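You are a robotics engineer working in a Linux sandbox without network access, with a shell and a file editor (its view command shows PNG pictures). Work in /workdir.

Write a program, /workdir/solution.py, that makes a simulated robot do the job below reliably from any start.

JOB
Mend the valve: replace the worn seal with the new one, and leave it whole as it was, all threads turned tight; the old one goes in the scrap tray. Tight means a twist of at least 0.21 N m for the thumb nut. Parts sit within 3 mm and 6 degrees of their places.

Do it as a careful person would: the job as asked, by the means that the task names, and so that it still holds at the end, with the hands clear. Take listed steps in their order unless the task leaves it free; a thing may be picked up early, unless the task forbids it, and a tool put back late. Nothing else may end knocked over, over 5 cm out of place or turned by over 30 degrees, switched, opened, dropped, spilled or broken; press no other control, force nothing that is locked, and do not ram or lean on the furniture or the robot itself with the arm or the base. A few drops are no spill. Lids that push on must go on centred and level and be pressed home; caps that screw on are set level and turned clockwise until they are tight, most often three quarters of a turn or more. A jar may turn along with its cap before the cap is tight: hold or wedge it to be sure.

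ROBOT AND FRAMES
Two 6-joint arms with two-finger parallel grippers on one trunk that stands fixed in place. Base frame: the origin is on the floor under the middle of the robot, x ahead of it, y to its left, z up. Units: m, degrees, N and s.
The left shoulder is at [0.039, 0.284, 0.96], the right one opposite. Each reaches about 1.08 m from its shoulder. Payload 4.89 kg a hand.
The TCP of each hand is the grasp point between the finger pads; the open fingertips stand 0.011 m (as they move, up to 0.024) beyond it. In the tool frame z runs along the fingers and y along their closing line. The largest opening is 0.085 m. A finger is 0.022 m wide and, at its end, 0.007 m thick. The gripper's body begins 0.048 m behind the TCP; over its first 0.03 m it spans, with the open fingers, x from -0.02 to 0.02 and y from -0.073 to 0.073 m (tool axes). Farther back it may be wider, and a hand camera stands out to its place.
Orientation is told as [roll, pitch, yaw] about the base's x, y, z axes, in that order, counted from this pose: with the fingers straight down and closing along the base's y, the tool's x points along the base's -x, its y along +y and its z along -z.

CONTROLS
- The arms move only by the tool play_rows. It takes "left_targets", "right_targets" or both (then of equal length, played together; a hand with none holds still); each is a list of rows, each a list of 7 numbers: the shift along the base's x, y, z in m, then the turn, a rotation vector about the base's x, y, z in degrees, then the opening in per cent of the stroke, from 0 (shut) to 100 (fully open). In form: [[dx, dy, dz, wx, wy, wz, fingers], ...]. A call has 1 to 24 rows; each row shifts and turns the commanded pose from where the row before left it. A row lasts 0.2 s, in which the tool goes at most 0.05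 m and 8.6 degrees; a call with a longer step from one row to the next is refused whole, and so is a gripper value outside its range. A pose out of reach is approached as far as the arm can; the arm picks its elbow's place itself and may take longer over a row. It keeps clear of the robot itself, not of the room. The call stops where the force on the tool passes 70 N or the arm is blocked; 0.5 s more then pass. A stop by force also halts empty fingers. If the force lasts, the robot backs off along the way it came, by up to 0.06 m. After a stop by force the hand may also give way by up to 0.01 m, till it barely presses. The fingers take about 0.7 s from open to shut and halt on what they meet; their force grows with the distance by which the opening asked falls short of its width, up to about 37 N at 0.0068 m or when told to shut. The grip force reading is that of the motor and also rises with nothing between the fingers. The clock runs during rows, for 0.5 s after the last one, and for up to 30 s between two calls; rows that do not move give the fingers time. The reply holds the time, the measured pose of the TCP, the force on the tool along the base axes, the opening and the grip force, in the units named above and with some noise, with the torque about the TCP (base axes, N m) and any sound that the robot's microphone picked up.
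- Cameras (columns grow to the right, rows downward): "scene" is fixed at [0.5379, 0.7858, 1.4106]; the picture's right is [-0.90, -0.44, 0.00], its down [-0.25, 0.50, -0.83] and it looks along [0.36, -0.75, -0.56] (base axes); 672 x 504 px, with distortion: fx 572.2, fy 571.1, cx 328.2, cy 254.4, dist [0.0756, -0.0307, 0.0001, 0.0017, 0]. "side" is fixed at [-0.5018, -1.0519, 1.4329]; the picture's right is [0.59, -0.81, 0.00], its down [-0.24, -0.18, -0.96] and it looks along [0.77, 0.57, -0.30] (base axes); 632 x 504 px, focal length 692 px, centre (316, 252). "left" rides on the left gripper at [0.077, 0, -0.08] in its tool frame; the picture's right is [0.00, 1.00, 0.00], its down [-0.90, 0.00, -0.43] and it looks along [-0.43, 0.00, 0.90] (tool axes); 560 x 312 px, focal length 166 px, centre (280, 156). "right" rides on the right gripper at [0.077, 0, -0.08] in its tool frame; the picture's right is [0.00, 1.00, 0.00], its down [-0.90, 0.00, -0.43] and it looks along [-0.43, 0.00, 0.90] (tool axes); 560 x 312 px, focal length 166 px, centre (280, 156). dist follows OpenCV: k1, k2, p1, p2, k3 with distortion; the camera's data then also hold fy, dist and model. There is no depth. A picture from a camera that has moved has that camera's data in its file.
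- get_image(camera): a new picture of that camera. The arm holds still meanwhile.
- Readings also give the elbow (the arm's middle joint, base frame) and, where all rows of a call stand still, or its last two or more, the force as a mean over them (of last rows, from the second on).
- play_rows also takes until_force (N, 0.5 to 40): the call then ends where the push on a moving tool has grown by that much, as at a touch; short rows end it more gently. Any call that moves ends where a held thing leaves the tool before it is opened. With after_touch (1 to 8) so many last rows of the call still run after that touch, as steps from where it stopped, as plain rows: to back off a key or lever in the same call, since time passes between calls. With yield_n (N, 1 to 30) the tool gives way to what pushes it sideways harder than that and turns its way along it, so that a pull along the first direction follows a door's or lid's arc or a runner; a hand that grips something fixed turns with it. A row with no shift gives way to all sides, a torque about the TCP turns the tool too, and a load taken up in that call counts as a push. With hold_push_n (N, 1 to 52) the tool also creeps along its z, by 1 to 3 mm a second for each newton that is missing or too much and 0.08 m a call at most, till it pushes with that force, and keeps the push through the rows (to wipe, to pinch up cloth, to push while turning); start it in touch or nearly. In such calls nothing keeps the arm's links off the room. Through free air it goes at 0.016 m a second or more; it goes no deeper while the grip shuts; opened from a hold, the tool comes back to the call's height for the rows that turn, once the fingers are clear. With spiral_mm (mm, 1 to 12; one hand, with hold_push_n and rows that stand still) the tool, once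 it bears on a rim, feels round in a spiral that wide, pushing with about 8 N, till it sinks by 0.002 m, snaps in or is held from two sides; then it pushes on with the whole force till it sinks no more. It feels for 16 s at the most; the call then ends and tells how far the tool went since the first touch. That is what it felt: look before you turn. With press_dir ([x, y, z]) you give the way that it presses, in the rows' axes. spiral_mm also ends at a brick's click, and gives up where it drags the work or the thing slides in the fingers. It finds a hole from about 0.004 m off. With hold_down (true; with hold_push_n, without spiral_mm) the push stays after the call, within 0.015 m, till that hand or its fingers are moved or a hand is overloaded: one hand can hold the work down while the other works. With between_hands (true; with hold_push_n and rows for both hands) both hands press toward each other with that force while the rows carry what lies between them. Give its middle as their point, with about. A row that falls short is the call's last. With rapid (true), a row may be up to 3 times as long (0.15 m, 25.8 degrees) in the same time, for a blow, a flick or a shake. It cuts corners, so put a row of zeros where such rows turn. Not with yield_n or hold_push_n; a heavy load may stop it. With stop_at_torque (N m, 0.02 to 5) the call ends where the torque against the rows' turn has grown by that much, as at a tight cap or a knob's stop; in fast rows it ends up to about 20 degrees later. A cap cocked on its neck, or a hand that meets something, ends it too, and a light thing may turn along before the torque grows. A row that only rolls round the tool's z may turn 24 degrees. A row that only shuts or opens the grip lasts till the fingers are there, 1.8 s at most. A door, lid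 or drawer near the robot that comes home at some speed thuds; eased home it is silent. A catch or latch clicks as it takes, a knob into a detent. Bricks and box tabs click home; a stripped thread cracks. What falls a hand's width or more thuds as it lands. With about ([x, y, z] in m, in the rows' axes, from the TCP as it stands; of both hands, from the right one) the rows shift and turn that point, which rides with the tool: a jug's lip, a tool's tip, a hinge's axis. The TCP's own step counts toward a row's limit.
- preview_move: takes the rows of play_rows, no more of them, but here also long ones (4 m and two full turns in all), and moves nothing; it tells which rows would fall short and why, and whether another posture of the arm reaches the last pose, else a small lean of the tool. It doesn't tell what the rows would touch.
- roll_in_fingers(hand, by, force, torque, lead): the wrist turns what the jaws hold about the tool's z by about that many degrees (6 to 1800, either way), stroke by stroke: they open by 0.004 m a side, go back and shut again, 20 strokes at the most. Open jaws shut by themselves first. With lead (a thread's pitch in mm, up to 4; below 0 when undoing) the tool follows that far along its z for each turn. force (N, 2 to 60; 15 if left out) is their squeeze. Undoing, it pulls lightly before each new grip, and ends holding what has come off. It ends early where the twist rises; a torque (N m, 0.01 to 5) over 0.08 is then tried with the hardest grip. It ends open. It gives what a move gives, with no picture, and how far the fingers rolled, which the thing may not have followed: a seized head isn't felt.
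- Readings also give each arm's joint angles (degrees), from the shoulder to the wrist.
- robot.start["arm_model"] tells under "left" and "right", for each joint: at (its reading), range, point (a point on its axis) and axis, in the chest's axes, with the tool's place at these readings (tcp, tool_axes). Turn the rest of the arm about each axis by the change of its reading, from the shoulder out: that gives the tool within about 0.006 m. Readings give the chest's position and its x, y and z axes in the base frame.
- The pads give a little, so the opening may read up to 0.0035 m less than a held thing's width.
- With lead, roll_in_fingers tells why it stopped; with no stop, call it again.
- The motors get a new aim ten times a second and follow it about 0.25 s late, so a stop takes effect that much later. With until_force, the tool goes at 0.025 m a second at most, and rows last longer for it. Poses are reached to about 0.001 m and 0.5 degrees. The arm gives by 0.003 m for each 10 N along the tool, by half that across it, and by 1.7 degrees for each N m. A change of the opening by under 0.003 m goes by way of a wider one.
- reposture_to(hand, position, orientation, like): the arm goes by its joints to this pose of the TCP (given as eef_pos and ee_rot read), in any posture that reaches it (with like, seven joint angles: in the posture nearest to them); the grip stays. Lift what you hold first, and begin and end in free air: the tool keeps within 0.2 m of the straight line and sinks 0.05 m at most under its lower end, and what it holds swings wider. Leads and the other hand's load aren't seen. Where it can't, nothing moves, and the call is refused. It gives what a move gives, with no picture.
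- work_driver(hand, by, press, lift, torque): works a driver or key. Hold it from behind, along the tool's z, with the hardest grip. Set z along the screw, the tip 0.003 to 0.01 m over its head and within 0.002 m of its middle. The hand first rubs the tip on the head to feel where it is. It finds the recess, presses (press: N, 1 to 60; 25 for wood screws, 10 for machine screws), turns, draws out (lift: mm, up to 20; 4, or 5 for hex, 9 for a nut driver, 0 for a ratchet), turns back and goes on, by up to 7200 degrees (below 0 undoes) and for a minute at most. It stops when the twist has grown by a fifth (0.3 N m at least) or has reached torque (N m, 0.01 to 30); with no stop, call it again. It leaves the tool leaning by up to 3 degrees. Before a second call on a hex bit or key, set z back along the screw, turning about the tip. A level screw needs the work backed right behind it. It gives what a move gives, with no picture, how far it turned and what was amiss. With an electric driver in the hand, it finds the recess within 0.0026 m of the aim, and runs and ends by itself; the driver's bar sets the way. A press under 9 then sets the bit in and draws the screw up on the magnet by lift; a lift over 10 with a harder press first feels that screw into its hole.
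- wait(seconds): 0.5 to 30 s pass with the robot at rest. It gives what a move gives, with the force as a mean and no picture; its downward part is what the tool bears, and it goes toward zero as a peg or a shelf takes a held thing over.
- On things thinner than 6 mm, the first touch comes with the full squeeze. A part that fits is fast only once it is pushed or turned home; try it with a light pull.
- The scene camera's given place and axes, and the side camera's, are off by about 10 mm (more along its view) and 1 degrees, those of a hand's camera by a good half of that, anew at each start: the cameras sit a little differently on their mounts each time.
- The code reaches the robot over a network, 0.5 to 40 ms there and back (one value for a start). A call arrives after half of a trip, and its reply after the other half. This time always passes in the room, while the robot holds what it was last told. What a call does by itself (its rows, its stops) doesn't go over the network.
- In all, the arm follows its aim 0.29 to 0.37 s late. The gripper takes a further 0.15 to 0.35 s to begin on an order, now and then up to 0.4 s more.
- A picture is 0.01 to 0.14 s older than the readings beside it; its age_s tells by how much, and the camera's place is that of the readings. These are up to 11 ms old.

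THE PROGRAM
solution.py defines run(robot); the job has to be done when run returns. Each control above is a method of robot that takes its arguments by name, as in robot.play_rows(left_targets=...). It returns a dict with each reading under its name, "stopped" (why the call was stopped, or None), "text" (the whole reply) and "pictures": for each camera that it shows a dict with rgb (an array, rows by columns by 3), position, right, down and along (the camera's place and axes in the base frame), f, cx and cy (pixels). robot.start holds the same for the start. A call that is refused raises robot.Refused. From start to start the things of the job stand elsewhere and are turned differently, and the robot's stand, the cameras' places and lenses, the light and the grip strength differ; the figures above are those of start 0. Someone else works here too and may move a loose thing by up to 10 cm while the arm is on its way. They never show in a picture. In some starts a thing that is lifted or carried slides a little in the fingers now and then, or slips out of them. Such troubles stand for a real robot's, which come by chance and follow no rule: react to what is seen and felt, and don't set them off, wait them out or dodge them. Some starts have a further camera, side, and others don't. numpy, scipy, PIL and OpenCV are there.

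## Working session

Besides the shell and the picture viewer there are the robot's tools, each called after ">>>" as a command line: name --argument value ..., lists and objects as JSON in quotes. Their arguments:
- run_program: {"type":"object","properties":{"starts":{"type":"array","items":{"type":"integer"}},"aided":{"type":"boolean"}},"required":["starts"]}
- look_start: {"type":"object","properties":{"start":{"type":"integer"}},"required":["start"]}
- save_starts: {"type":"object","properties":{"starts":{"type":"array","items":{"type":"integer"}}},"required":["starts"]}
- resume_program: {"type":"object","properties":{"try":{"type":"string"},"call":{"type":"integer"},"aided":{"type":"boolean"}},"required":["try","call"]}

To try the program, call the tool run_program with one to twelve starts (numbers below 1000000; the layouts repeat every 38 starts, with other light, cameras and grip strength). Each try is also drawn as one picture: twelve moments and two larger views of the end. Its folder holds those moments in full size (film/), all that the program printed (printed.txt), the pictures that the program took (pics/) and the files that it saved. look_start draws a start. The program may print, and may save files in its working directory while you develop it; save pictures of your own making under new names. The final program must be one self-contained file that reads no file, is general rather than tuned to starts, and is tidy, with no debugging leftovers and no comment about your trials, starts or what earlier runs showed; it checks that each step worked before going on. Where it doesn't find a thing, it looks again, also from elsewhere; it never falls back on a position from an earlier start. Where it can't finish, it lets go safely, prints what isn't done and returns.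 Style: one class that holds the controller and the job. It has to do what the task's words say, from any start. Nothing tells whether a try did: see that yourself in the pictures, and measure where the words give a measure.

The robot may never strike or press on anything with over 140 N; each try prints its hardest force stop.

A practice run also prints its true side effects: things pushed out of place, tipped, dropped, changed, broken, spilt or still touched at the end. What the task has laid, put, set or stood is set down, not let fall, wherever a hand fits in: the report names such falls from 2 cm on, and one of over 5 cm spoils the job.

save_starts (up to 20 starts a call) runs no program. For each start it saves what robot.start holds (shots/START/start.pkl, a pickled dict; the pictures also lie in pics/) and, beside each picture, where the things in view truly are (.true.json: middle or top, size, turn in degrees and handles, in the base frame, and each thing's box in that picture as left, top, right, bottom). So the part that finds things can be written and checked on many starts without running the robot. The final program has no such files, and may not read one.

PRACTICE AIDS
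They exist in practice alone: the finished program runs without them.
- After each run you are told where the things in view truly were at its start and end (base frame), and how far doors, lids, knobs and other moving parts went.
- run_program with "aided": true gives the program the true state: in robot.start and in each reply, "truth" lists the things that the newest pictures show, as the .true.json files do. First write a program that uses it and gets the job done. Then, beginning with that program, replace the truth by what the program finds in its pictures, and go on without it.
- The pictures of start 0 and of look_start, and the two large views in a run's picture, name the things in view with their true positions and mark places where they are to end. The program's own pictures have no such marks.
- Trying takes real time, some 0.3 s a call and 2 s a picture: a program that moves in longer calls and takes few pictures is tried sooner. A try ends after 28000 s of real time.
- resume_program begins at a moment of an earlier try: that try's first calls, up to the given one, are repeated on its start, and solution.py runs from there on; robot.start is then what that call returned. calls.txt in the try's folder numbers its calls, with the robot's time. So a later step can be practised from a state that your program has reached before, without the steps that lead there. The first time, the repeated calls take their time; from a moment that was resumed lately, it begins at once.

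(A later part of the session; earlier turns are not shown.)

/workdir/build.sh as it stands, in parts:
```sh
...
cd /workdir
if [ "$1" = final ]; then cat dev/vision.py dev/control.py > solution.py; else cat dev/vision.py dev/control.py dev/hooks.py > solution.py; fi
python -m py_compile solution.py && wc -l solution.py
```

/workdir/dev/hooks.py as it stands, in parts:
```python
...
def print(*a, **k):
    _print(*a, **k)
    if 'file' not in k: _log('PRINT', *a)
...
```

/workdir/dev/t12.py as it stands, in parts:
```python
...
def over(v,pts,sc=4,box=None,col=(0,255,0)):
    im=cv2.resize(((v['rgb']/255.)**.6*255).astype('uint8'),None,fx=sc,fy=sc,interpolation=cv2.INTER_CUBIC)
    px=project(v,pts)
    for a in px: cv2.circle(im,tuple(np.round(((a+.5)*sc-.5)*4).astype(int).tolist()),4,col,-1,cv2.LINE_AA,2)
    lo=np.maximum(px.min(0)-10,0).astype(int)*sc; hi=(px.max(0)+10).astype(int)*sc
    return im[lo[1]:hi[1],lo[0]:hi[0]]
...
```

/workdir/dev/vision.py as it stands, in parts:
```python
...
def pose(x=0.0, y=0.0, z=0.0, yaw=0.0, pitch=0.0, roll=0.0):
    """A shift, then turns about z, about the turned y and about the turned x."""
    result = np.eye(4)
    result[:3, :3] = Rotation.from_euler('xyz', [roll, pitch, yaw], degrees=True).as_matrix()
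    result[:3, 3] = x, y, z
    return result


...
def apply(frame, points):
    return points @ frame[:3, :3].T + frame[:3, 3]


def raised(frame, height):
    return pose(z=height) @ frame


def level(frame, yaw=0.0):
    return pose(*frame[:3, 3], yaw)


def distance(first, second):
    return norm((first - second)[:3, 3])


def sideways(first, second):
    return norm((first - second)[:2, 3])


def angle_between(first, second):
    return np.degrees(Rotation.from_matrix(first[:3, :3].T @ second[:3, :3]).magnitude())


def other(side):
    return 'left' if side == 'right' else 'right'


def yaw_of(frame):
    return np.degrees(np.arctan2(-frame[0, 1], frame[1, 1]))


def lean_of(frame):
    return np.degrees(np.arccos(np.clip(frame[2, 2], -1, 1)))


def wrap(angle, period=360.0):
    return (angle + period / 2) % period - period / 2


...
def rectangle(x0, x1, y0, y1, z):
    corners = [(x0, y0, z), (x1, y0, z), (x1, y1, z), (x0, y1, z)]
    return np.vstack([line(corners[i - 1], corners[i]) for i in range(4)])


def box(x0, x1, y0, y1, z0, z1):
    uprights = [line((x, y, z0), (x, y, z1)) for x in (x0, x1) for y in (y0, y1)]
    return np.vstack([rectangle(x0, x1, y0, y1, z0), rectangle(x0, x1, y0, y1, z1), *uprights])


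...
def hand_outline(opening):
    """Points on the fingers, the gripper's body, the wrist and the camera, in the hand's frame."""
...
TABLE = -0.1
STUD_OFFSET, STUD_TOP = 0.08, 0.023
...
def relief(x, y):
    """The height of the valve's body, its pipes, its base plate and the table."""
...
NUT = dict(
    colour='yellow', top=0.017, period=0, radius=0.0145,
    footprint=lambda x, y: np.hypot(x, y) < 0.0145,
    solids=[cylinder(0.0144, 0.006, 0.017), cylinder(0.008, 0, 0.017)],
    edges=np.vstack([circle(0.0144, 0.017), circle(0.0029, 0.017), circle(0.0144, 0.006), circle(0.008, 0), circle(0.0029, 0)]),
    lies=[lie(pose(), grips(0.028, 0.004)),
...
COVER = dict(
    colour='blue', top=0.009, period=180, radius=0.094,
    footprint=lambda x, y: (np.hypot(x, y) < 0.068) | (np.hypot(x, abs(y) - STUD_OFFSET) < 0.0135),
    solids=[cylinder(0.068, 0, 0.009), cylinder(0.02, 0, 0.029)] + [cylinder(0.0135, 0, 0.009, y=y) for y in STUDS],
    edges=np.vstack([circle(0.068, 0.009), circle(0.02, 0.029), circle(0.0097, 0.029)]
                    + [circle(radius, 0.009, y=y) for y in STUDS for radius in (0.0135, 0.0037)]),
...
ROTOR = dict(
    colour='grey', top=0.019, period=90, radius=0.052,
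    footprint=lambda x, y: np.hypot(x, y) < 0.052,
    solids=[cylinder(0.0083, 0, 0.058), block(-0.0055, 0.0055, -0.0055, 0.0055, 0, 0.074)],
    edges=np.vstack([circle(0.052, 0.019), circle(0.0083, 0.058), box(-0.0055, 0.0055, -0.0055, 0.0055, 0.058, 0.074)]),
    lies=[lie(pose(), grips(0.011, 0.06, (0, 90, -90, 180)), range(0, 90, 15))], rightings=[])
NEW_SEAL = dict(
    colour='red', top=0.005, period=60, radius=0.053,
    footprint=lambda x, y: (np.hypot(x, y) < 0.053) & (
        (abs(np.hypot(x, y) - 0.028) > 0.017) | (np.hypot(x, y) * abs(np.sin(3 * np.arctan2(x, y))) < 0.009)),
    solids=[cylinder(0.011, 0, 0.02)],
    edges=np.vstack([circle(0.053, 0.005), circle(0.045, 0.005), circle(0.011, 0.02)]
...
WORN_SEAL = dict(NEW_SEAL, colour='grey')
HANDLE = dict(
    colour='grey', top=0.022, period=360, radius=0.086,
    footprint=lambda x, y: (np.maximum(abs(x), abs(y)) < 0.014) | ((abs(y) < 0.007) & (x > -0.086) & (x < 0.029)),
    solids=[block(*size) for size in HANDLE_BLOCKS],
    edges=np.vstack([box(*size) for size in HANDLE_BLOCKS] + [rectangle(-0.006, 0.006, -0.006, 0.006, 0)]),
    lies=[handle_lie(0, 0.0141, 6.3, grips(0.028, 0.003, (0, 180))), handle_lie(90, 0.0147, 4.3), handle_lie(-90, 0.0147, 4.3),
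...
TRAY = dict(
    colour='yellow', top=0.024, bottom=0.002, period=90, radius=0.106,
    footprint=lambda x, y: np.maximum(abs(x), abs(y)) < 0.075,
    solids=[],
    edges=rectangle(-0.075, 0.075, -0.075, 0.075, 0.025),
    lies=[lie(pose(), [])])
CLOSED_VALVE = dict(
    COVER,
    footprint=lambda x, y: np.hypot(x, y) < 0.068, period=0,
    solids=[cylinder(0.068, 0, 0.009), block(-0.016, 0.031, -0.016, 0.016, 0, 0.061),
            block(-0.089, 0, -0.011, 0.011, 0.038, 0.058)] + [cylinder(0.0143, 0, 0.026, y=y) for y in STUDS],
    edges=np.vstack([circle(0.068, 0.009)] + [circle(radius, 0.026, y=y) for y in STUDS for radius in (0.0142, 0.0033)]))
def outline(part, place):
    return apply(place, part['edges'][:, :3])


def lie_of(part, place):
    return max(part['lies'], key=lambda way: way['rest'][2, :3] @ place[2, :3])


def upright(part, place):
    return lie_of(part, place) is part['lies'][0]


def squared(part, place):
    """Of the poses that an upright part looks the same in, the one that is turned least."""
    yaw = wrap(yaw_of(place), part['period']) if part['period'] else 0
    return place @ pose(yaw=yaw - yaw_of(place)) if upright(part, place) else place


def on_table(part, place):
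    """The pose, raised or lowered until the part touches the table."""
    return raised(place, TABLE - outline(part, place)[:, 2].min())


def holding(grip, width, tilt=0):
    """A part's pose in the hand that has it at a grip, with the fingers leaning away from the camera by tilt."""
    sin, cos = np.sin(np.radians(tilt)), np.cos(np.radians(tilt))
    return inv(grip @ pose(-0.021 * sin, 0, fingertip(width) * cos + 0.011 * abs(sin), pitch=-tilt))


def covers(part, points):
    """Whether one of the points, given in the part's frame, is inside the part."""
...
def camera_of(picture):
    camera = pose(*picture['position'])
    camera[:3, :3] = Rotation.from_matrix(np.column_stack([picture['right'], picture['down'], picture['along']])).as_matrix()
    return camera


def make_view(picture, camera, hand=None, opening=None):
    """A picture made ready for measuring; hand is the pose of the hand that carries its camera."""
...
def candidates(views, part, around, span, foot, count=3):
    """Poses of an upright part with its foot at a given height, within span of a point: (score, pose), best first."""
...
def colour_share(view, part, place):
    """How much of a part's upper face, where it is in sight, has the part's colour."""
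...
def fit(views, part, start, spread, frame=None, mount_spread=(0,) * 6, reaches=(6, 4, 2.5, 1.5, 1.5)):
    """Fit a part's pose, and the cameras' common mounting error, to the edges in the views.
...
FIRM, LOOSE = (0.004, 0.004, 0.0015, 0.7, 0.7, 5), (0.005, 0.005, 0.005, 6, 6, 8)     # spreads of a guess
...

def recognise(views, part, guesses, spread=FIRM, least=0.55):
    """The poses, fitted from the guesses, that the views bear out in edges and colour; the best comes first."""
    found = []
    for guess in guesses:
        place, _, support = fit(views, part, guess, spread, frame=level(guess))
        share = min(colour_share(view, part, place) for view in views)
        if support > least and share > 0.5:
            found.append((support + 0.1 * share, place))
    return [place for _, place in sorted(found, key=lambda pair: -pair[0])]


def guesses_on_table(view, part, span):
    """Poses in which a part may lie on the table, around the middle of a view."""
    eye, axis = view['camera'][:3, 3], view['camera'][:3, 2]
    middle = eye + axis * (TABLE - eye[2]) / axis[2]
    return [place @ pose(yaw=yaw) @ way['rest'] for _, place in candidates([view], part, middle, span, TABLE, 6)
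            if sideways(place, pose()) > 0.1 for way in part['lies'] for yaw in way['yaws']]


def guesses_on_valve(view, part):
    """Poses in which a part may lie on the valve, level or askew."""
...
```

```bash
cd /workdir; python - <<'EOF'
s=open('dev/vision.py').read()
s=s.replace("box(-0.0055, 0.0055, -0.0055, 0.0055, 0.058, 0.074)]),","rectangle(-0.0055, 0.0055, -0.0055, 0.0055, 0.074)]),")
s=s.replace("spread=FIRM, least=0.55)","spread=FIRM, least=0.45)")
open('dev/vision.py','w').write(s)
EOF
cat > dev/control.py <<'EOF'


# ---------------------------------------------------------------- the job

STROKE = 0.085                  # the gripper's full opening
OUTWARD = {'left': 1, 'right': -1}
SHOULDER = {side: pose(0.039, 0.284 * sign) for side, sign in OUTWARD.items()}      # in the base frame
REST = {side: pose(0.5, 0.45 * sign, 1.15) for side, sign in OUTWARD.items()}       # likewise
WORKPLACE = pose(0.7, 0, 0.85)                                                      # likewise: the middle of the search
TRIES = 6

HOVER = 0.075                   # the hand looks at a part from this far behind its grip
CRUISE = 0.11                   # the empty hand travels at this height
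AISLE = 0.05                    # and on the near side of this x, clear of the instruction card
GATE = 0.2                      # beyond this y, a hand that is low over the table is clear of the valve
GAPE = 0.02                     # the fingers open this much wider than the part
TILTS = (0, 15, 25, 35, 45, -20, -35, -55)
CALIBRATION_VIEWS = [pose(z=0.2), pose(z=0.125, yaw=80), pose(0.06, z=0.12), pose(z=0.125, yaw=-80), pose(z=0.13, pitch=-28)]

PITCH = 0.001                   # of the studs' thread
THREAD = 0.0062                 # a nut rises this far before it is free
SWING = 280                     # the wrist's turn in one stroke
TIGHT, TIGHT_ENOUGH = 0.31, 0.25    # N m: the twist aimed at, and the least accepted when the fingers slip first
NUT_GRIP = NUT['lies'][0]['grips'][0]

# home: the part's place in the valve; entry: how far above it the part first meets another;
# parking: where it best waits on the table, as x and the distance sideways.
ITEMS = {
    'handle': dict(part=HANDLE, home=pose(z=0.0333, pitch=-2), entry=0.019, parking=(0, 0.3)),
    'left nut': dict(part=NUT, home=pose(y=STUD_OFFSET, z=0.009), entry=0.014, parking=(0.02, 0.22)),
    'right nut': dict(part=NUT, home=pose(y=-STUD_OFFSET, z=0.009), entry=0.014, parking=(0.02, 0.22)),
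    'cover': dict(part=COVER, home=pose(), entry=0.052, parking=(0, 0.48)),
    'rotor': dict(part=ROTOR, home=pose(z=-0.023), entry=0.023, parking=(0.1, 0.32)),
    'worn seal': dict(part=WORN_SEAL, home=pose(z=-0.028), entry=0.028, parking=(0.04, 0.3)),
    'new seal': dict(part=NEW_SEAL, home=pose(z=-0.028), entry=0.028, parking=(0, 0.3))}


class ValveMender:
    """Moves the arms, looks through their cameras and does the job. A step that fails raises RuntimeError."""

    def __init__(self, robot):
        self.robot = robot
        self.reading = robot.start
        self.side = 'left'                                      # the hand at work
        self.fingers = {side: STROKE for side in OUTWARD}       # the openings last asked for
        self.valve = {side: WORKPLACE for side in OUTWARD}      # the valve in the base frame, as each hand measures it
        self.mount = {side: inv(self.hand(side)) @ self.local(camera_of(robot.start['pictures'][side])) for side in OUTWARD}
        self.tray = None
        # place: where it was last known to be; sure: whether it should still lie so; held: its pose in the hand.
        self.items = {name: dict(item, name=name, place=None, sure=True, held=None) for name, item in ITEMS.items()}

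    # ------------------------------------------------------------ arms

    def local(self, frame):
        """A pose in the base frame, told in the valve's."""
        return inv(self.valve[self.side]) @ frame

    def hand(self, side=None):
        side = side or self.side
        roll, pitch, yaw = self.reading[side + '_ee_rot']
        return self.local(pose(*self.reading[side + '_eef_pos'], yaw, pitch, roll))

    def opening(self):
        return self.reading[self.side + '_opening']

    def torque(self):
        """The twist that resists a clockwise turn of the hand."""
        return self.reading[self.side + '_torque'][2]

    def bearing(self, frame):
        """The direction from the shoulder to a pose, which is the middle of the wrist's range of yaw there."""
        x, y = (frame - self.local(SHOULDER[self.side]))[:2, 3]
        return np.degrees(np.arctan2(y, x))

    def wrist(self, frame):
        """How far the hand, in a pose, is turned from the middle of its range."""
        return wrap(yaw_of(frame) - self.bearing(frame))

    def rows(self, steps):
        axes, percent = self.valve[self.side][:3, :3], 100 * self.fingers[self.side] / STROKE
        return [[*map(float, [*axes @ step[:3], *axes @ step[3:], percent])] for step in steps]

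    def play(self, steps, **options):
        """Play steps made of a shift and a rotation vector; returns why they were stopped, if they were."""
        for first in range(0, len(steps), 24):
            self.reading = self.robot.play_rows(**{self.side + '_targets': self.rows(steps[first:first + 24])}, **options)
            if self.reading['stopped']:
                break
        return self.reading['stopped']

    def way(self, start, end, step=0.04, turn=7.5):
        """Steps along the straight line between two poses, with the wrist turning the way that it can."""
        yaws = [self.bearing(frame) + self.wrist(frame) for frame in (start, end)]
        leans = Rotation.from_matrix([(pose(yaw=-yaw) @ frame)[:3, :3] for yaw, frame in zip(yaws, (start, end))])
        lean = (leans[1] * leans[0].inv()).as_rotvec(degrees=True)
        shift, swing = end[:3, 3] - start[:3, 3], yaws[1] - yaws[0]
        count = int(max(norm(shift) / step, (norm(lean) + abs(swing)) / turn)) + 1
        turns = [Rotation.from_euler('z', yaws[0] + swing * share, degrees=True)
                 * Rotation.from_rotvec(lean * share, degrees=True) * leans[0] for share in np.linspace(0, 1, count + 1)]
        return [[*shift / count, *(after * before.inv()).as_rotvec(degrees=True)] for before, after in zip(turns, turns[1:])]

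    def feel(self, target, force, step=0.003):
        """Go slowly toward a pose; tells whether the hand met something on the way."""
        return bool(self.play(self.way(self.hand(), target, step), until_force=force))

    def move(self, target, step=0.04):
        stopped = self.play(self.way(self.hand(), target, step))
        if stopped:
            raise RuntimeError(f'the {self.side} hand was stopped ({stopped})')

    def settle(self, target):
        """Go to a pose, and correct what the arm leaves over."""
        for _ in range(3):
            if np.abs(self.hand() - target)[:3, 3].max() < 0.0007 and angle_between(self.hand(), target) < 0.9:
                return
            self.move(target)
        if distance(self.hand(), target) > 0.003:
            raise RuntimeError(f'the {self.side} hand does not get to its place')

    def travel(self, target, height=CRUISE):
        """Go up to a height, along the aisle, and down to a pose."""
        here = self.hand()
        if sideways(here, target) > 0.04 or angle_between(here, target) > 20:
            in_aisle = abs(here - target)[1, 3] > 0.1
            for end, near in zip((here, here, target, target), (False, in_aisle, in_aisle, False)):
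                corner = end.copy()
                corner[0, 3], corner[2, 3] = min(end[0, 3], AISLE) if near else end[0, 3], max(end[2, 3], height)
                if distance(self.hand(), corner) > 0.004 or angle_between(self.hand(), corner) > 10:
                    self.move(corner)
        if distance(self.hand(), target) > 0.002 or angle_between(self.hand(), target) > 1:
            self.move(target)

    def gape(self, opening):
        if self.fingers[self.side] != opening:
            self.fingers[self.side] = opening
            self.play([np.zeros(6)])

    def reaches(self, target):
        """Whether the hand gets to a pose, and to the air above it, with some reach to spare."""
        angle = np.radians(self.bearing(target))
        above = pose(0.015 * np.cos(angle), 0.015 * np.sin(angle), 0.1) @ target
        steps = self.way(self.hand(), above, 0.5, 30) + [[0, 0, -0.1, 0, 0, 0]]
        text = self.robot.preview_move(**{self.side + '_targets': self.rows(steps)})['text']
        return 'fall short' not in text

    def withdraw(self):
        """Take the hand at work up and out of the way."""
        rest = self.local(REST[self.side])
        if distance(self.hand(), rest) > 0.02:
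            self.travel(rest)

    def use(self, side):
        if side != self.side:
            self.withdraw()
            self.side = side

    # ------------------------------------------------------------ seeing

    def look(self):
        picture = self.robot.get_image(camera=self.side)['pictures'][self.side]
        return make_view(picture, self.hand() @ self.mount[self.side], self.hand(), self.opening())

    def look_from(self, viewpoint):
        self.travel(viewpoint)
        self.gape(STROKE)
        return self.look()

    @staticmethod
    def valve_in(view, around, yaws):
        """The closed valve's pose as one view shows it near a pose, or None."""
        found = [candidate for rise in np.arange(-0.06, 0.061, 0.015)
                 for candidate in candidates([view], CLOSED_VALVE, around[:3, 3], 0.1, around[2, 3] + rise, 1)]
        found.sort(key=lambda candidate: -candidate[0])
        fits = [fit([view], CLOSED_VALVE, place @ pose(yaw=yaw), (0.01, 0.01, 0.015, 0, 0, 6))
                for _, place in found[:4] for yaw in yaws]
        place, _, support = max(fits, key=lambda result: result[2], default=(None, None, 0))
        return place if support > 0.65 else None

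    def find_valve(self):
        """Find the valve's blue cover in all cameras at once, then look at it from straight above."""
        views = []
        for name, picture in self.robot.start['pictures'].items():
            camera = self.local(camera_of(picture))
            if name != 'side':
                views.append(make_view(picture, camera, camera @ inv(self.mount[name]) if name in OUTWARD else None, STROKE))
        self.use('right')
        for viewpoint in (None, pose(-0.05, -0.25, 0.4), pose(-0.05, 0.1, 0.4)):
            if viewpoint is not None:
                views.append(self.look_from(viewpoint))
            found = [candidate for height in np.arange(-0.25, 0.2, 0.02)
                     for candidate in candidates(views, CLOSED_VALVE, (0, 0), 0.4, height, 1)]
            if found:
                rough = max(found, key=lambda candidate: candidate[0])[1]
                self.move(raised(rough, 0.24))
                views.append(self.look())
                valve = self.valve_in(views[-1], rough, range(-80, 81, 10))
                if valve is not None:
                    self.valve = {side: WORKPLACE @ valve for side in OUTWARD}
                    return
        raise RuntimeError('the valve is not to be seen')

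    def calibrate(self, side):
        """Measure the valve's pose and the way a hand's camera really sits, from several sides."""
        self.use(side)
        views, sightings = [], []
        for viewpoint in CALIBRATION_VIEWS:
            view = self.look_from(viewpoint)
            seen = self.valve_in(view, pose(), [0])
            if seen is not None:
                views.append(view)
                sightings.append(seen[:3, 3])
        if len(views) < 4:
            raise RuntimeError(f'the {side} camera does not show the valve clearly')
        equations = np.vstack([np.hstack([np.eye(3), -view['camera'][:3, :3]]) for view in views])
        centre, offset = np.split(np.linalg.lstsq(equations, np.concatenate(sightings), rcond=None)[0], 2)
        for view in views:
            view['camera'] = view['camera'] @ pose(*offset)
        valve, error, support = fit(views, CLOSED_VALVE, pose(*centre), (0.01, 0.01, 0.01, 0, 0, 5),
                                    mount_spread=(0.01, 0.01, 0.01, 1, 1, 1))
        if support < 0.6:
            raise RuntimeError(f'the views of the {side} camera disagree')
        self.valve[side], self.mount[side] = self.valve[side] @ valve, self.mount[side] @ pose(*offset) @ error

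    def survey(self):
        """Look over the table on each side for the scrap tray and the new seal, and share the parts out between the hands."""
        seal = self.items['new seal']
        for x, y, z in ((0.03, 0.33, 0.2), (-0.03, 0.45, 0.15), (0.03, 0.2, 0.15), (-0.05, 0.33, 0.3)):
            for side in (self.side, other(self.side)):
                if self.tray is None or seal['place'] is None:
                    self.use(side)
                    view = self.look_from(pose(x, y * OUTWARD[side], z))
                    if self.tray is None:
                        self.tray = next(iter(recognise([view], TRAY, guesses_on_table(view, TRAY, 0.35), least=0.55)), None)
                    if seal['place'] is None:
                        seal['place'] = next(iter(recognise([view], NEW_SEAL, guesses_on_table(view, NEW_SEAL, 0.3), least=0.55)), None)
        if self.tray is None or seal['place'] is None:
            raise RuntimeError('the scrap tray or the new seal is not to be seen')
        for item in self.items.values():
            if item is not seal:
                item['place'] = item['home']
            across = (item['place'] if item is seal or item['part'] is NUT else self.tray)[1, 3]
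            item['side'] = 'left' if across > 0 else 'right'

    def find_tray(self):
        """Look at the tray anew from the aisle."""
        y = self.tray[1, 3]
        for viewpoint in (pose(AISLE, y, 0.15), pose(AISLE, y - 0.08, 0.2), pose(AISLE, y + 0.08, 0.25)):
            view = self.look_from(viewpoint)
            found = recognise([view], TRAY, [self.tray] + guesses_on_table(view, TRAY, 0.35), least=0.55)
            if found:
                self.tray = found[0]
                return
        raise RuntimeError('the scrap tray is not to be seen')

    @staticmethod
    def note(item, views, place):
        """Note an item's place; where it stands at home or on the table, its height and lean are known."""
        part = item['part']
        for support in (item['home'], raised(lie_of(part, place)['rest'], TABLE)):
            standing = pose(yaw=yaw_of(place @ inv(support))) @ support
            standing[:2, 3] = place[:2, 3]
            if distance(standing, place) < (0.0015 if part is NUT else 0.0035) and angle_between(standing, place) < 4:
                place = fit(views, part, standing, (0.002, 0.002, 0, 0, 0, 2), frame=level(standing), reaches=(3, 2, 1.5))[0]
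                break
        item['place'], item['sure'] = place, True

    def sightings(self, item, views, guesses, least):
        """The poses that the views bear out for an item, leaving out those of its twin."""
        twins = [twin['place'] for twin in self.others(item) if twin['part'] is item['part'] and twin['sure']]
        return [place for place in recognise(views, item['part'], guesses, LOOSE, least)
                if all(distance(place, twin) > 0.022 for twin in twins)]

    def inspect(self, item, rough):
        """Look closely, from two sides, at what may be the item; tells whether it is."""
        part, views = item['part'], []
        for sign in (1, -1):
            viewpoint = pose(min(rough[0, 3], AISLE + 0.05), rough[1, 3] - 0.02 * sign, rough[2, 3] + 0.11, 35 * sign)
            while viewpoint[2, 3] < CRUISE and not self.clear(item, raised(viewpoint, -0.02), STROKE):
                viewpoint = raised(viewpoint, 0.02)
            self.gape(STROKE)
            views.append(self.look_from(viewpoint))
        found = self.sightings(item, views, [rough] + guesses_near(views, part, rough), 0.6)
        if found:
            self.note(item, views, found[0])
        return bool(found)

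    def search(self, item):
        """Look for an item from above its last known place, then from higher up and from other places."""
        part, last = item['part'], item['place']
        x, y = min(last[0, 3], AISLE), last[1, 3]
        viewpoints = [(x, y, 0.12), (x - 0.06, y, 0.2), (x, y + 0.12, 0.14), (x, y - 0.12, 0.14), (-0.15, y, 0.14)]
        viewpoints += [(0.03, OUTWARD[self.side] * across, 0.2) for across in (-0.2, 0.0, 0.2, 0.4)]
        for viewpoint in viewpoints:
            view = self.look_from(pose(*viewpoint))
            found = self.sightings(item, [view], guesses_on_table(view, part, 0.25) + guesses_on_valve(view, part), 0.5)
            for _ in range(2):
                if found:
                    if self.inspect(item, found[0]):
                        return
                    found = [place for place in found if sideways(place, found[0]) > 0.04]
        item['side'] = other(self.side)
        raise RuntimeError(f"the {item['name']} is not to be seen")

    def find(self, item):
        """See where an item is now."""
        place, found = item['place'], []
        if item['sure']:
            if sideways(self.hand(), place) > 0.1:
                self.travel(pose(min(place[0, 3], AISLE), place[1, 3], 0.12))
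            view = self.look()
            found = recognise([view], item['part'], [place])
        if found:
            self.note(item, [view], found[0])
        else:
            self.search(item)
        return item['place']

    def measure_hold(self, item):
        """See how the item sits in the fingers now."""
        if self.opening() < 0.004:
            raise RuntimeError(f"the {item['name']} has slipped out of the fingers")
        view, part, hand = self.look(), item['part'], self.hand()
        pads = hand @ pose(z=-0.016)
        spread = (0.003, 0.0007, 0.003, 0.7, 4, 4 if part['period'] in (60, 180) else 0.3)      # flats can't turn in the fingers
        slides = [pose()] + [pose(x, 0, z, 0, pitch) for x in (-0.005, 0, 0.005) for z in (0, -0.006) for pitch in (-12, 0, 12)]
        best, best_support = None, 0.45
        for slide in slides:
            place, _, support = fit([view], part, pads @ slide @ inv(pads) @ hand @ item['held'], spread, frame=pads)
            if support > best_support and colour_share(view, part, place) > 0.3:
                best, best_support = place, support + 0.03
            if best_support > 0.7:
                break
        if best is None:
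            raise RuntimeError(f"the {item['name']} is not seen in the fingers")
        item['held'] = inv(hand) @ best

    # ------------------------------------------------------------ planning

    def others(self, item):
        return [thing for thing in self.items.values() if thing is not item and thing['place'] is not None]

    def parking(self, item):
        """A free spot on the table, on the side of the hand at work."""
        part, sign = item['part'], OUTWARD[self.side]
        taken = cKDTree(np.vstack([outline(TRAY, self.tray)] + [outline(thing['part'], thing['place']) for thing in self.others(item)])[:, :2])
        wish = pose(item['parking'][0], sign * item['parking'][1], TABLE)
        spots = [pose(x, sign * y, TABLE) for x in np.arange(-0.04, 0.101, 0.02) for y in np.arange(GATE + 0.02, 0.55, 0.02)
                 if x + outline(part, pose())[:, 0].min() > -0.11 and x + outline(part, pose())[:, 0].max() < (0.16 if y > 0.31 else 0.12)]
        return min(spots, key=lambda spot: distance(spot, wish) + 20 * max(0, 0.033 - taken.query(outline(part, spot)[:, :2])[0].min()))

    def clear(self, item, hand, opening):
        """Whether the hand, in a pose, keeps off the table, the valve, the card and the other parts."""
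        points = apply(hand, hand_outline(opening))
        return ((points[:, 2] > relief(*points[:, :2].T) - 0.0008).all()
                and (hand @ pose(z=0.24))[0, 3] < max(hand[0, 3], AISLE) + 0.04
                and not any(covers(thing['part'], apply(inv(thing['place']), points)) for thing in self.others(item)))

    def plan(self, item, goal):
        """Choose how to grip an item and where to take it: its pose in the hand, its width, and that place.

        The place is the goal if that can be done, else one on the table where the item lies better than now.
        """
        part, place, spot = item['part'], item['place'], self.parking(item)
        way, yaws, options, known = lie_of(part, place), range(-150, 181, 30), [], {}
        for index, (grip, width) in enumerate(way['grips']):
            ends = [(0, goal)] if upright(part, place) and index == 0 else []
            ends += [(1000, on_table(part, spot @ pose(yaw=yaw) @ righting @ inv(grip))) for righting in part['rightings']
                     if (righting @ inv(grip))[2, 2] > way['rest'][2, 2] + 0.3 for yaw in yaws]
            ends += [(2000 + 3 * abs(yaw), spot @ pose(yaw=yaw) @ way['rest']) for yaw in yaws]
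            for tilt in TILTS:
                held = holding(grip, width, tilt)
                for cost, end in ends:
                    hands = [frame @ inv(held) for frame in (place, end)]
                    if all(lean_of(hand) < 66 and abs(self.wrist(hand)) < 155 for hand in hands):
                        cost += abs(tilt - 5) + sum(0.2 * lean_of(hand) + 0.3 * abs(self.wrist(hand)) for hand in hands)
                        options.append((cost, held, width, end, hands))

        def within_reach(hand):
            key = hand.round(4).tobytes()
            if key not in known:
                known[key] = self.reaches(hand)
            return known[key]

        for _, held, width, end, (grasp, arrival) in sorted(options, key=lambda option: option[0]):
            if (self.clear(item, arrival, width + 0.005) and self.clear(item, grasp, width)
                    and all(self.clear(item, grasp @ pose(z=back), width + GAPE) for back in (0, HOVER / 2, HOVER))
                    and within_reach(grasp) and within_reach(arrival)):
                return held, width, end
        item['side'] = other(self.side)
        raise RuntimeError(f"the {self.side} hand does not get at the {item['name']}")

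    # ------------------------------------------------------------ handling

    def approach(self, item, goal):
        """Come to just over an item, following it if it has been moved; returns the plan for it."""
        for _ in range(TRIES):
            place = item['place'] = squared(item['part'], item['place'])
            held, width, end = self.plan(item, goal)
            hover = place @ inv(held) @ pose(z=HOVER)
            self.travel(hover)
            self.gape(width + GAPE)
            seen = self.find(item)
            if distance(seen, place) < 0.01 and angle_between(seen, place) < 8 and distance(self.hand(), hover) < 0.01:
                return held, width, end
        raise RuntimeError(f"the {item['name']} does not stay in its place")

    def descend(self, item, grasp):
        """Bring the open fingers down round an item."""
        if self.feel(grasp @ pose(z=0.028), 8, 0.005) or self.feel(grasp, 6, 0.005) and distance(self.hand(), grasp) > 0.003:
            raise RuntimeError(f"something is in the way of the {item['name']}")

    def close_on(self, item, width):
        self.gape(0)
        if abs(self.opening() - width) > 0.004:
            self.gape(width + GAPE)
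            raise RuntimeError(f"the fingers did not close on the {item['name']}")

    def pick(self, item, goal):
        """Take an item up; returns the place that it can be taken to."""
        held, width, end = self.approach(item, goal)
        part, place = item['part'], item['place']
        grasp, at_home = place @ inv(held), sideways(place, item['home']) < 0.008 and distance(place, item['home']) < 0.03
        if at_home and part is NUT:
            self.unscrew(item)
            return end
        self.descend(item, grasp)
        self.settle(grasp)
        if not at_home and not any(distance(seen, place) < 0.005 for seen in recognise([self.look()], part, [place])):
            raise RuntimeError(f"the {item['name']} is no longer between the fingers")
        self.close_on(item, width)
        item['held'] = held
        if self.feel(raised(grasp, item['entry'] + 0.005 if at_home else 0.01), 20, 0.005):
            raise RuntimeError(f"the {item['name']} did not come away with the hand")
        return end

    def carry(self, item, goal):
        """Take the held item to a pose, no higher than it has to be over the valve and over the table."""
        stops = [self.hand() @ item['held'], goal]
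        beside = [stop for stop in stops if abs(stop[1, 3]) > GATE + 0.001]
        tops = [(outline(thing['part'], thing['place'])[:, 2].max(), sideways(thing['place'], pose())) for thing in self.others(item)]
        low = max([TABLE + 0.025] + [top for top, radius in tops if radius > 0.1]) + 0.018
        high = max([STUD_TOP] + [top for top, _ in tops]) + 0.018
        if angle_between(*(pose(yaw=-yaw_of(stop)) @ stop for stop in stops)) > 20 or not upright(item['part'], goal):
            self.travel(goal @ inv(item['held']))
            return
        if len(beside) == 1:
            stops.insert(1, pose(*(np.array([0, np.sign(beside[0][1, 3]) * GATE, low]) - goal[:3, 3])) @ goal)
        for start, end in zip(stops, stops[1:]):
            over_valve = min(abs(start[1, 3]), abs(end[1, 3])) < GATE - 0.001 or start[1, 3] * end[1, 3] < 0
            target = end @ inv(item['held'])
            self.travel(target, (high if over_valve else low) + (target - end)[2, 3])

    def release(self, item):
        """Let go and draw the hand back. A part that is left on its edge gets little room, so that it rolls over gently."""
        hand, part = self.hand(), item['part']
        place = item['place'] = hand @ item['held']
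        on_edge = lie_of(part, place)['rest'][2, :3] @ place[2, :3] < 0.95
        item['held'], item['sure'] = None, self.opening() > 0.004 and upright(part, place) and not on_edge
        self.gape(self.opening() + (0.005 if lean_of(hand) > 48 else GAPE))
        self.back_off()

    def back_off(self):
        self.play([[*self.hand()[:3, 2] * step, 0, 0, 0] for step in (0.004, 0.007, 0.01, 0.014, 0.018, 0.022)])

    def set_down(self, item, goal):
        """Lower the item until it stands on the table or in the tray, and let go."""
        self.carry(item, raised(goal, 0.04))
        self.measure_hold(item)
        target = goal @ inv(item['held'])
        if not self.feel(raised(target, 0.012), 4, 0.005) and not self.feel(raised(target, -0.008), 3):
            raise RuntimeError(f"the {item['name']} does not come to stand")
        if (self.hand() - target)[2, 3] > 0.006:
            raise RuntimeError(f"something is in the way of the {item['name']}")
        self.release(item)

    def insert(self, item, goal):
        """Lower the item into its place in the valve, feeling for the way in where it catches."""
        entry = item['entry'] + (item['home'] - goal)[2, 3]
        for _ in range(3):
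            self.carry(item, raised(goal, entry + 0.014))
            self.measure_hold(item)
            target = goal @ inv(item['held'])
            aside = np.zeros(2)
            if item['part'] is COVER:       # it has to get onto the rotor's shaft first, wherever that stands
                aside = (self.items['rotor']['place'] - goal)[:2, 3]
            self.settle(pose(*aside, entry + 0.003) @ target)
            for height in np.append(np.arange(entry - 0.002, 0, -0.005), -0.004):
                if self.feel(pose(*aside * (height > 0.028), height) @ target, 4, 0.002):
                    break
            for _ in range(3):
                short = (self.hand() - target)[2, 3]
                if self.opening() < 0.004 or short < 0.002 and sideways(self.hand(), target) < 0.0035:
                    self.release(item)
                    return
                if short < 0.002:
                    break
                self.play([np.zeros(6)] * 3, hold_push_n=6, spiral_mm=3, press_dir=[0, 0, -1])
                if short - (self.hand() - target)[2, 3] < 0.001:
                    break
            self.feel(raised(self.hand(), entry + 0.005 - (self.hand() - target)[2, 3]), 20, 0.005)
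        raise RuntimeError(f"the {item['name']} does not go into its place")

    def recover(self):
        """After a step has failed: set down what the hand still holds, or else lift the hand clear."""
        for item in self.items.values():
            if item['held'] is not None:
                if self.opening() > 0.004:
                    now = self.hand() @ item['held']
                    goal = on_table(item['part'], pose(*(self.parking(item) - now)[:3, 3]) @ now)
                    self.carry(item, raised(goal, 0.045))
                    self.feel(raised(self.hand(), -0.07), 3)
                self.release(item)
                item['sure'] = False
                return
        if self.hand()[2, 3] < CRUISE:
            self.back_off()

    def bring(self, item, goal, put, arrived):
        """Move an item to its goal, first laying it better on the table if need be, until it is seen to have arrived."""
        self.use(item['side'])
        if (not item['sure'] or arrived(item['place'])) and arrived(self.find(item)):
            return
        for _ in range(TRIES):
            end = self.pick(item, goal)
            (put if end is goal else self.set_down)(item, end)
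            if arrived(self.find(item)):
                return
            if end is goal:
                break
        raise RuntimeError(f"the {item['name']} is not where it should be")

    # ------------------------------------------------------------ thumb nuts

    def over_nut(self, item, rise, yaw):
        """The hand's pose for gripping a nut that is so far up its stud."""
        return level(raised(item['home'], rise), yaw) @ inv(holding(*NUT_GRIP))

    def wind_up(self, item, rise, way):
        """Turn the open hand back for a new stroke in the given direction, and grip the nut."""
        self.gape(NUT_GRIP[1] + GAPE)
        turn = -way * SWING / 2 - self.wrist(self.hand())
        count = int(abs(turn) / 22) + 1
        self.play([[0, 0, 0, 0, 0, turn / count]] * count)
        self.settle(self.over_nut(item, rise, yaw_of(self.hand())))
        self.close_on(item, NUT_GRIP[1])

    def room(self):
        """How far the hand can still turn clockwise in this stroke."""
        return self.wrist(self.hand()) + SWING / 2

    def turn_nut(self, angle, count, **options):
        """Turn the gripped nut in equal rows, following its thread; anticlockwise counts as positive."""
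        return self.play([[0, 0, PITCH * angle / count / 360, 0, 0, angle / count]] * count, **options)

    def reach_for_nut(self, item):
        """Bring the open fingers round a nut on its stud; returns how far up the nut is."""
        rise = np.clip((item['place'] - item['home'])[2, 3], 0, THREAD)
        grasp = self.over_nut(item, rise, 0)
        self.travel(raised(grasp, HOVER))
        self.gape(NUT_GRIP[1] + GAPE)
        self.descend(item, grasp)
        return rise

    def unscrew(self, item):
        """Undo a nut stroke by stroke until it comes off at a light pull."""
        rise = self.reach_for_nut(item)
        for _ in range(16):
            self.wind_up(item, min(rise, THREAD), 1)
            self.turn_nut(SWING, 14)
            rise += PITCH * SWING / 360
            if rise > THREAD - 0.001:
                before = self.hand()
                if not self.feel(raised(before, 0.004), 4, 0.001) and not self.feel(raised(before, 0.02), 6) or self.opening() < 0.004:
                    item['held'] = holding(*NUT_GRIP)
                    return
                self.move(before)
        self.gape(NUT_GRIP[1] + GAPE)
        raise RuntimeError(f"the {item['name']} does not come off")

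    def tighten(self, item, rise):
        """Turn the gripped nut on in small steps until it is tight, slips or runs free; returns the twist reached."""
        twists, reached = [], 0
        while reached < TIGHT and len(twists) < (30 if reached > 0.1 else 8):
            if self.room() < (0 if twists else 50):
                self.wind_up(item, rise, -1)
            self.turn_nut(-4, 1)
            twists.append(self.torque())
            reached = max(reached, sum(twists[-3:]) / 3)
        return reached

    def screw_down(self, item):
        """Run a nut down its stud, stroke by stroke, and tighten it; returns the twist reached."""
        rise = self.reach_for_nut(item)
        self.wind_up(item, rise, -1)
        seated, reached = rise < 0.0005, 0
        for _ in range(20):
            if seated:
                reached = self.tighten(item, rise)
                if reached > TIGHT_ENOUGH:
                    break
            if self.room() < 20:
                self.wind_up(item, rise, -1)
            if rise > THREAD - 0.002:
                self.play([[0, 0, -0.0006, 0, 0, 0]])       # a light push starts the thread
            room = self.room()
            stopped = self.turn_nut(-room, int(room / (20 if rise > 0.0015 else 12)) + 1, stop_at_torque=0.12)
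            seated = bool(stopped) or self.torque() > 0.12
            rise = max(rise - PITCH * (room - self.room()) / 360, 0)
        self.turn_nut(1, 1)
        self.gape(NUT_GRIP[1] + GAPE)
        self.back_off()
        return reached

    # ------------------------------------------------------------ steps

    @staticmethod
    def sits(item, place, goal, tolerance):
        return distance(place, goal) < tolerance and angle_between(squared(item['part'], place), goal) < 5.5

    def take_off(self, name):
        item = self.items[name]
        self.use(item['side'])
        self.bring(item, self.parking(item) @ item['part']['lies'][0]['rest'], self.set_down,
                   lambda place: upright(item['part'], place) and place[2, 3] < TABLE + 0.006)

    def scrap(self):
        def in_tray(place):
            return np.abs(inv(self.tray) @ place)[:3, 3].max() < 0.022

        item = self.items['worn seal']
        self.use('left' if self.tray[1, 3] > 0 else 'right')
        self.find_tray()
        self.bring(item, level(self.tray) @ pose(-0.005, 0, 0.004), self.set_down, in_tray)
        self.find_tray()
        if not in_tray(item['place']):
            raise RuntimeError('the worn seal is not in the tray')

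    def put_in(self, name):
        item = self.items[name]
        self.bring(item, item['home'], self.insert, lambda place: self.sits(item, place, item['home'], 0.0025))

    def fasten(self, name):
        item = self.items[name]
        home = item['home']
        self.bring(item, raised(home, THREAD), self.insert,
                   lambda place: sideways(place, home) < 0.003 and self.sits(item, place, raised(home, THREAD / 2), 0.007))
        self.use('left' if home[1, 3] > 0 else 'right')
        reached = self.screw_down(item)
        item['place'] = home
        if distance(self.find(item), home) > 0.002:
            self.take_off(name)
            raise RuntimeError(f'the {name} did not run down onto the cover')
        if reached < TIGHT_ENOUGH:
            raise RuntimeError(f'the {name} does not get tight')

    def attempt(self, step, *arguments):
        """Do a step, and do it anew when it fails; tells whether it is done."""
        for _ in range(TRIES):
            try:
                self.recover()
                step(*arguments)
                return True
            except (RuntimeError, self.robot.Refused) as trouble:
                print(f'Trouble: {trouble}.')
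        return False

    def work(self):
        steps = [('find the valve', self.find_valve)]
        steps += [(f'calibrate the {side} camera', self.calibrate, side) for side in ('right', 'left')]
        steps += [('find the scrap tray and the new seal', self.survey)]
        steps += [(f'take off the {name}', self.take_off, name) for name in ('handle', 'right nut', 'left nut', 'cover', 'rotor')]
        steps += [('put the worn seal in the scrap tray', self.scrap)]
        steps += [(f'put in the {name}', self.put_in, name) for name in ('new seal', 'rotor', 'cover')]
        steps += [(f'screw down the {name}', self.fasten, name) for name in ('left nut', 'right nut')]
        steps += [('put on the handle', self.put_in, 'handle')]
        while steps and self.attempt(*steps[0][1:]):
            steps.pop(0)
        self.attempt(self.withdraw)
        print('Not done: ' + '; '.join(step[0] for step in steps) + '.' if steps else 'The valve is mended.')


def run(robot):
    ValveMender(robot).work()
EOF
```

```text
(no output)
```

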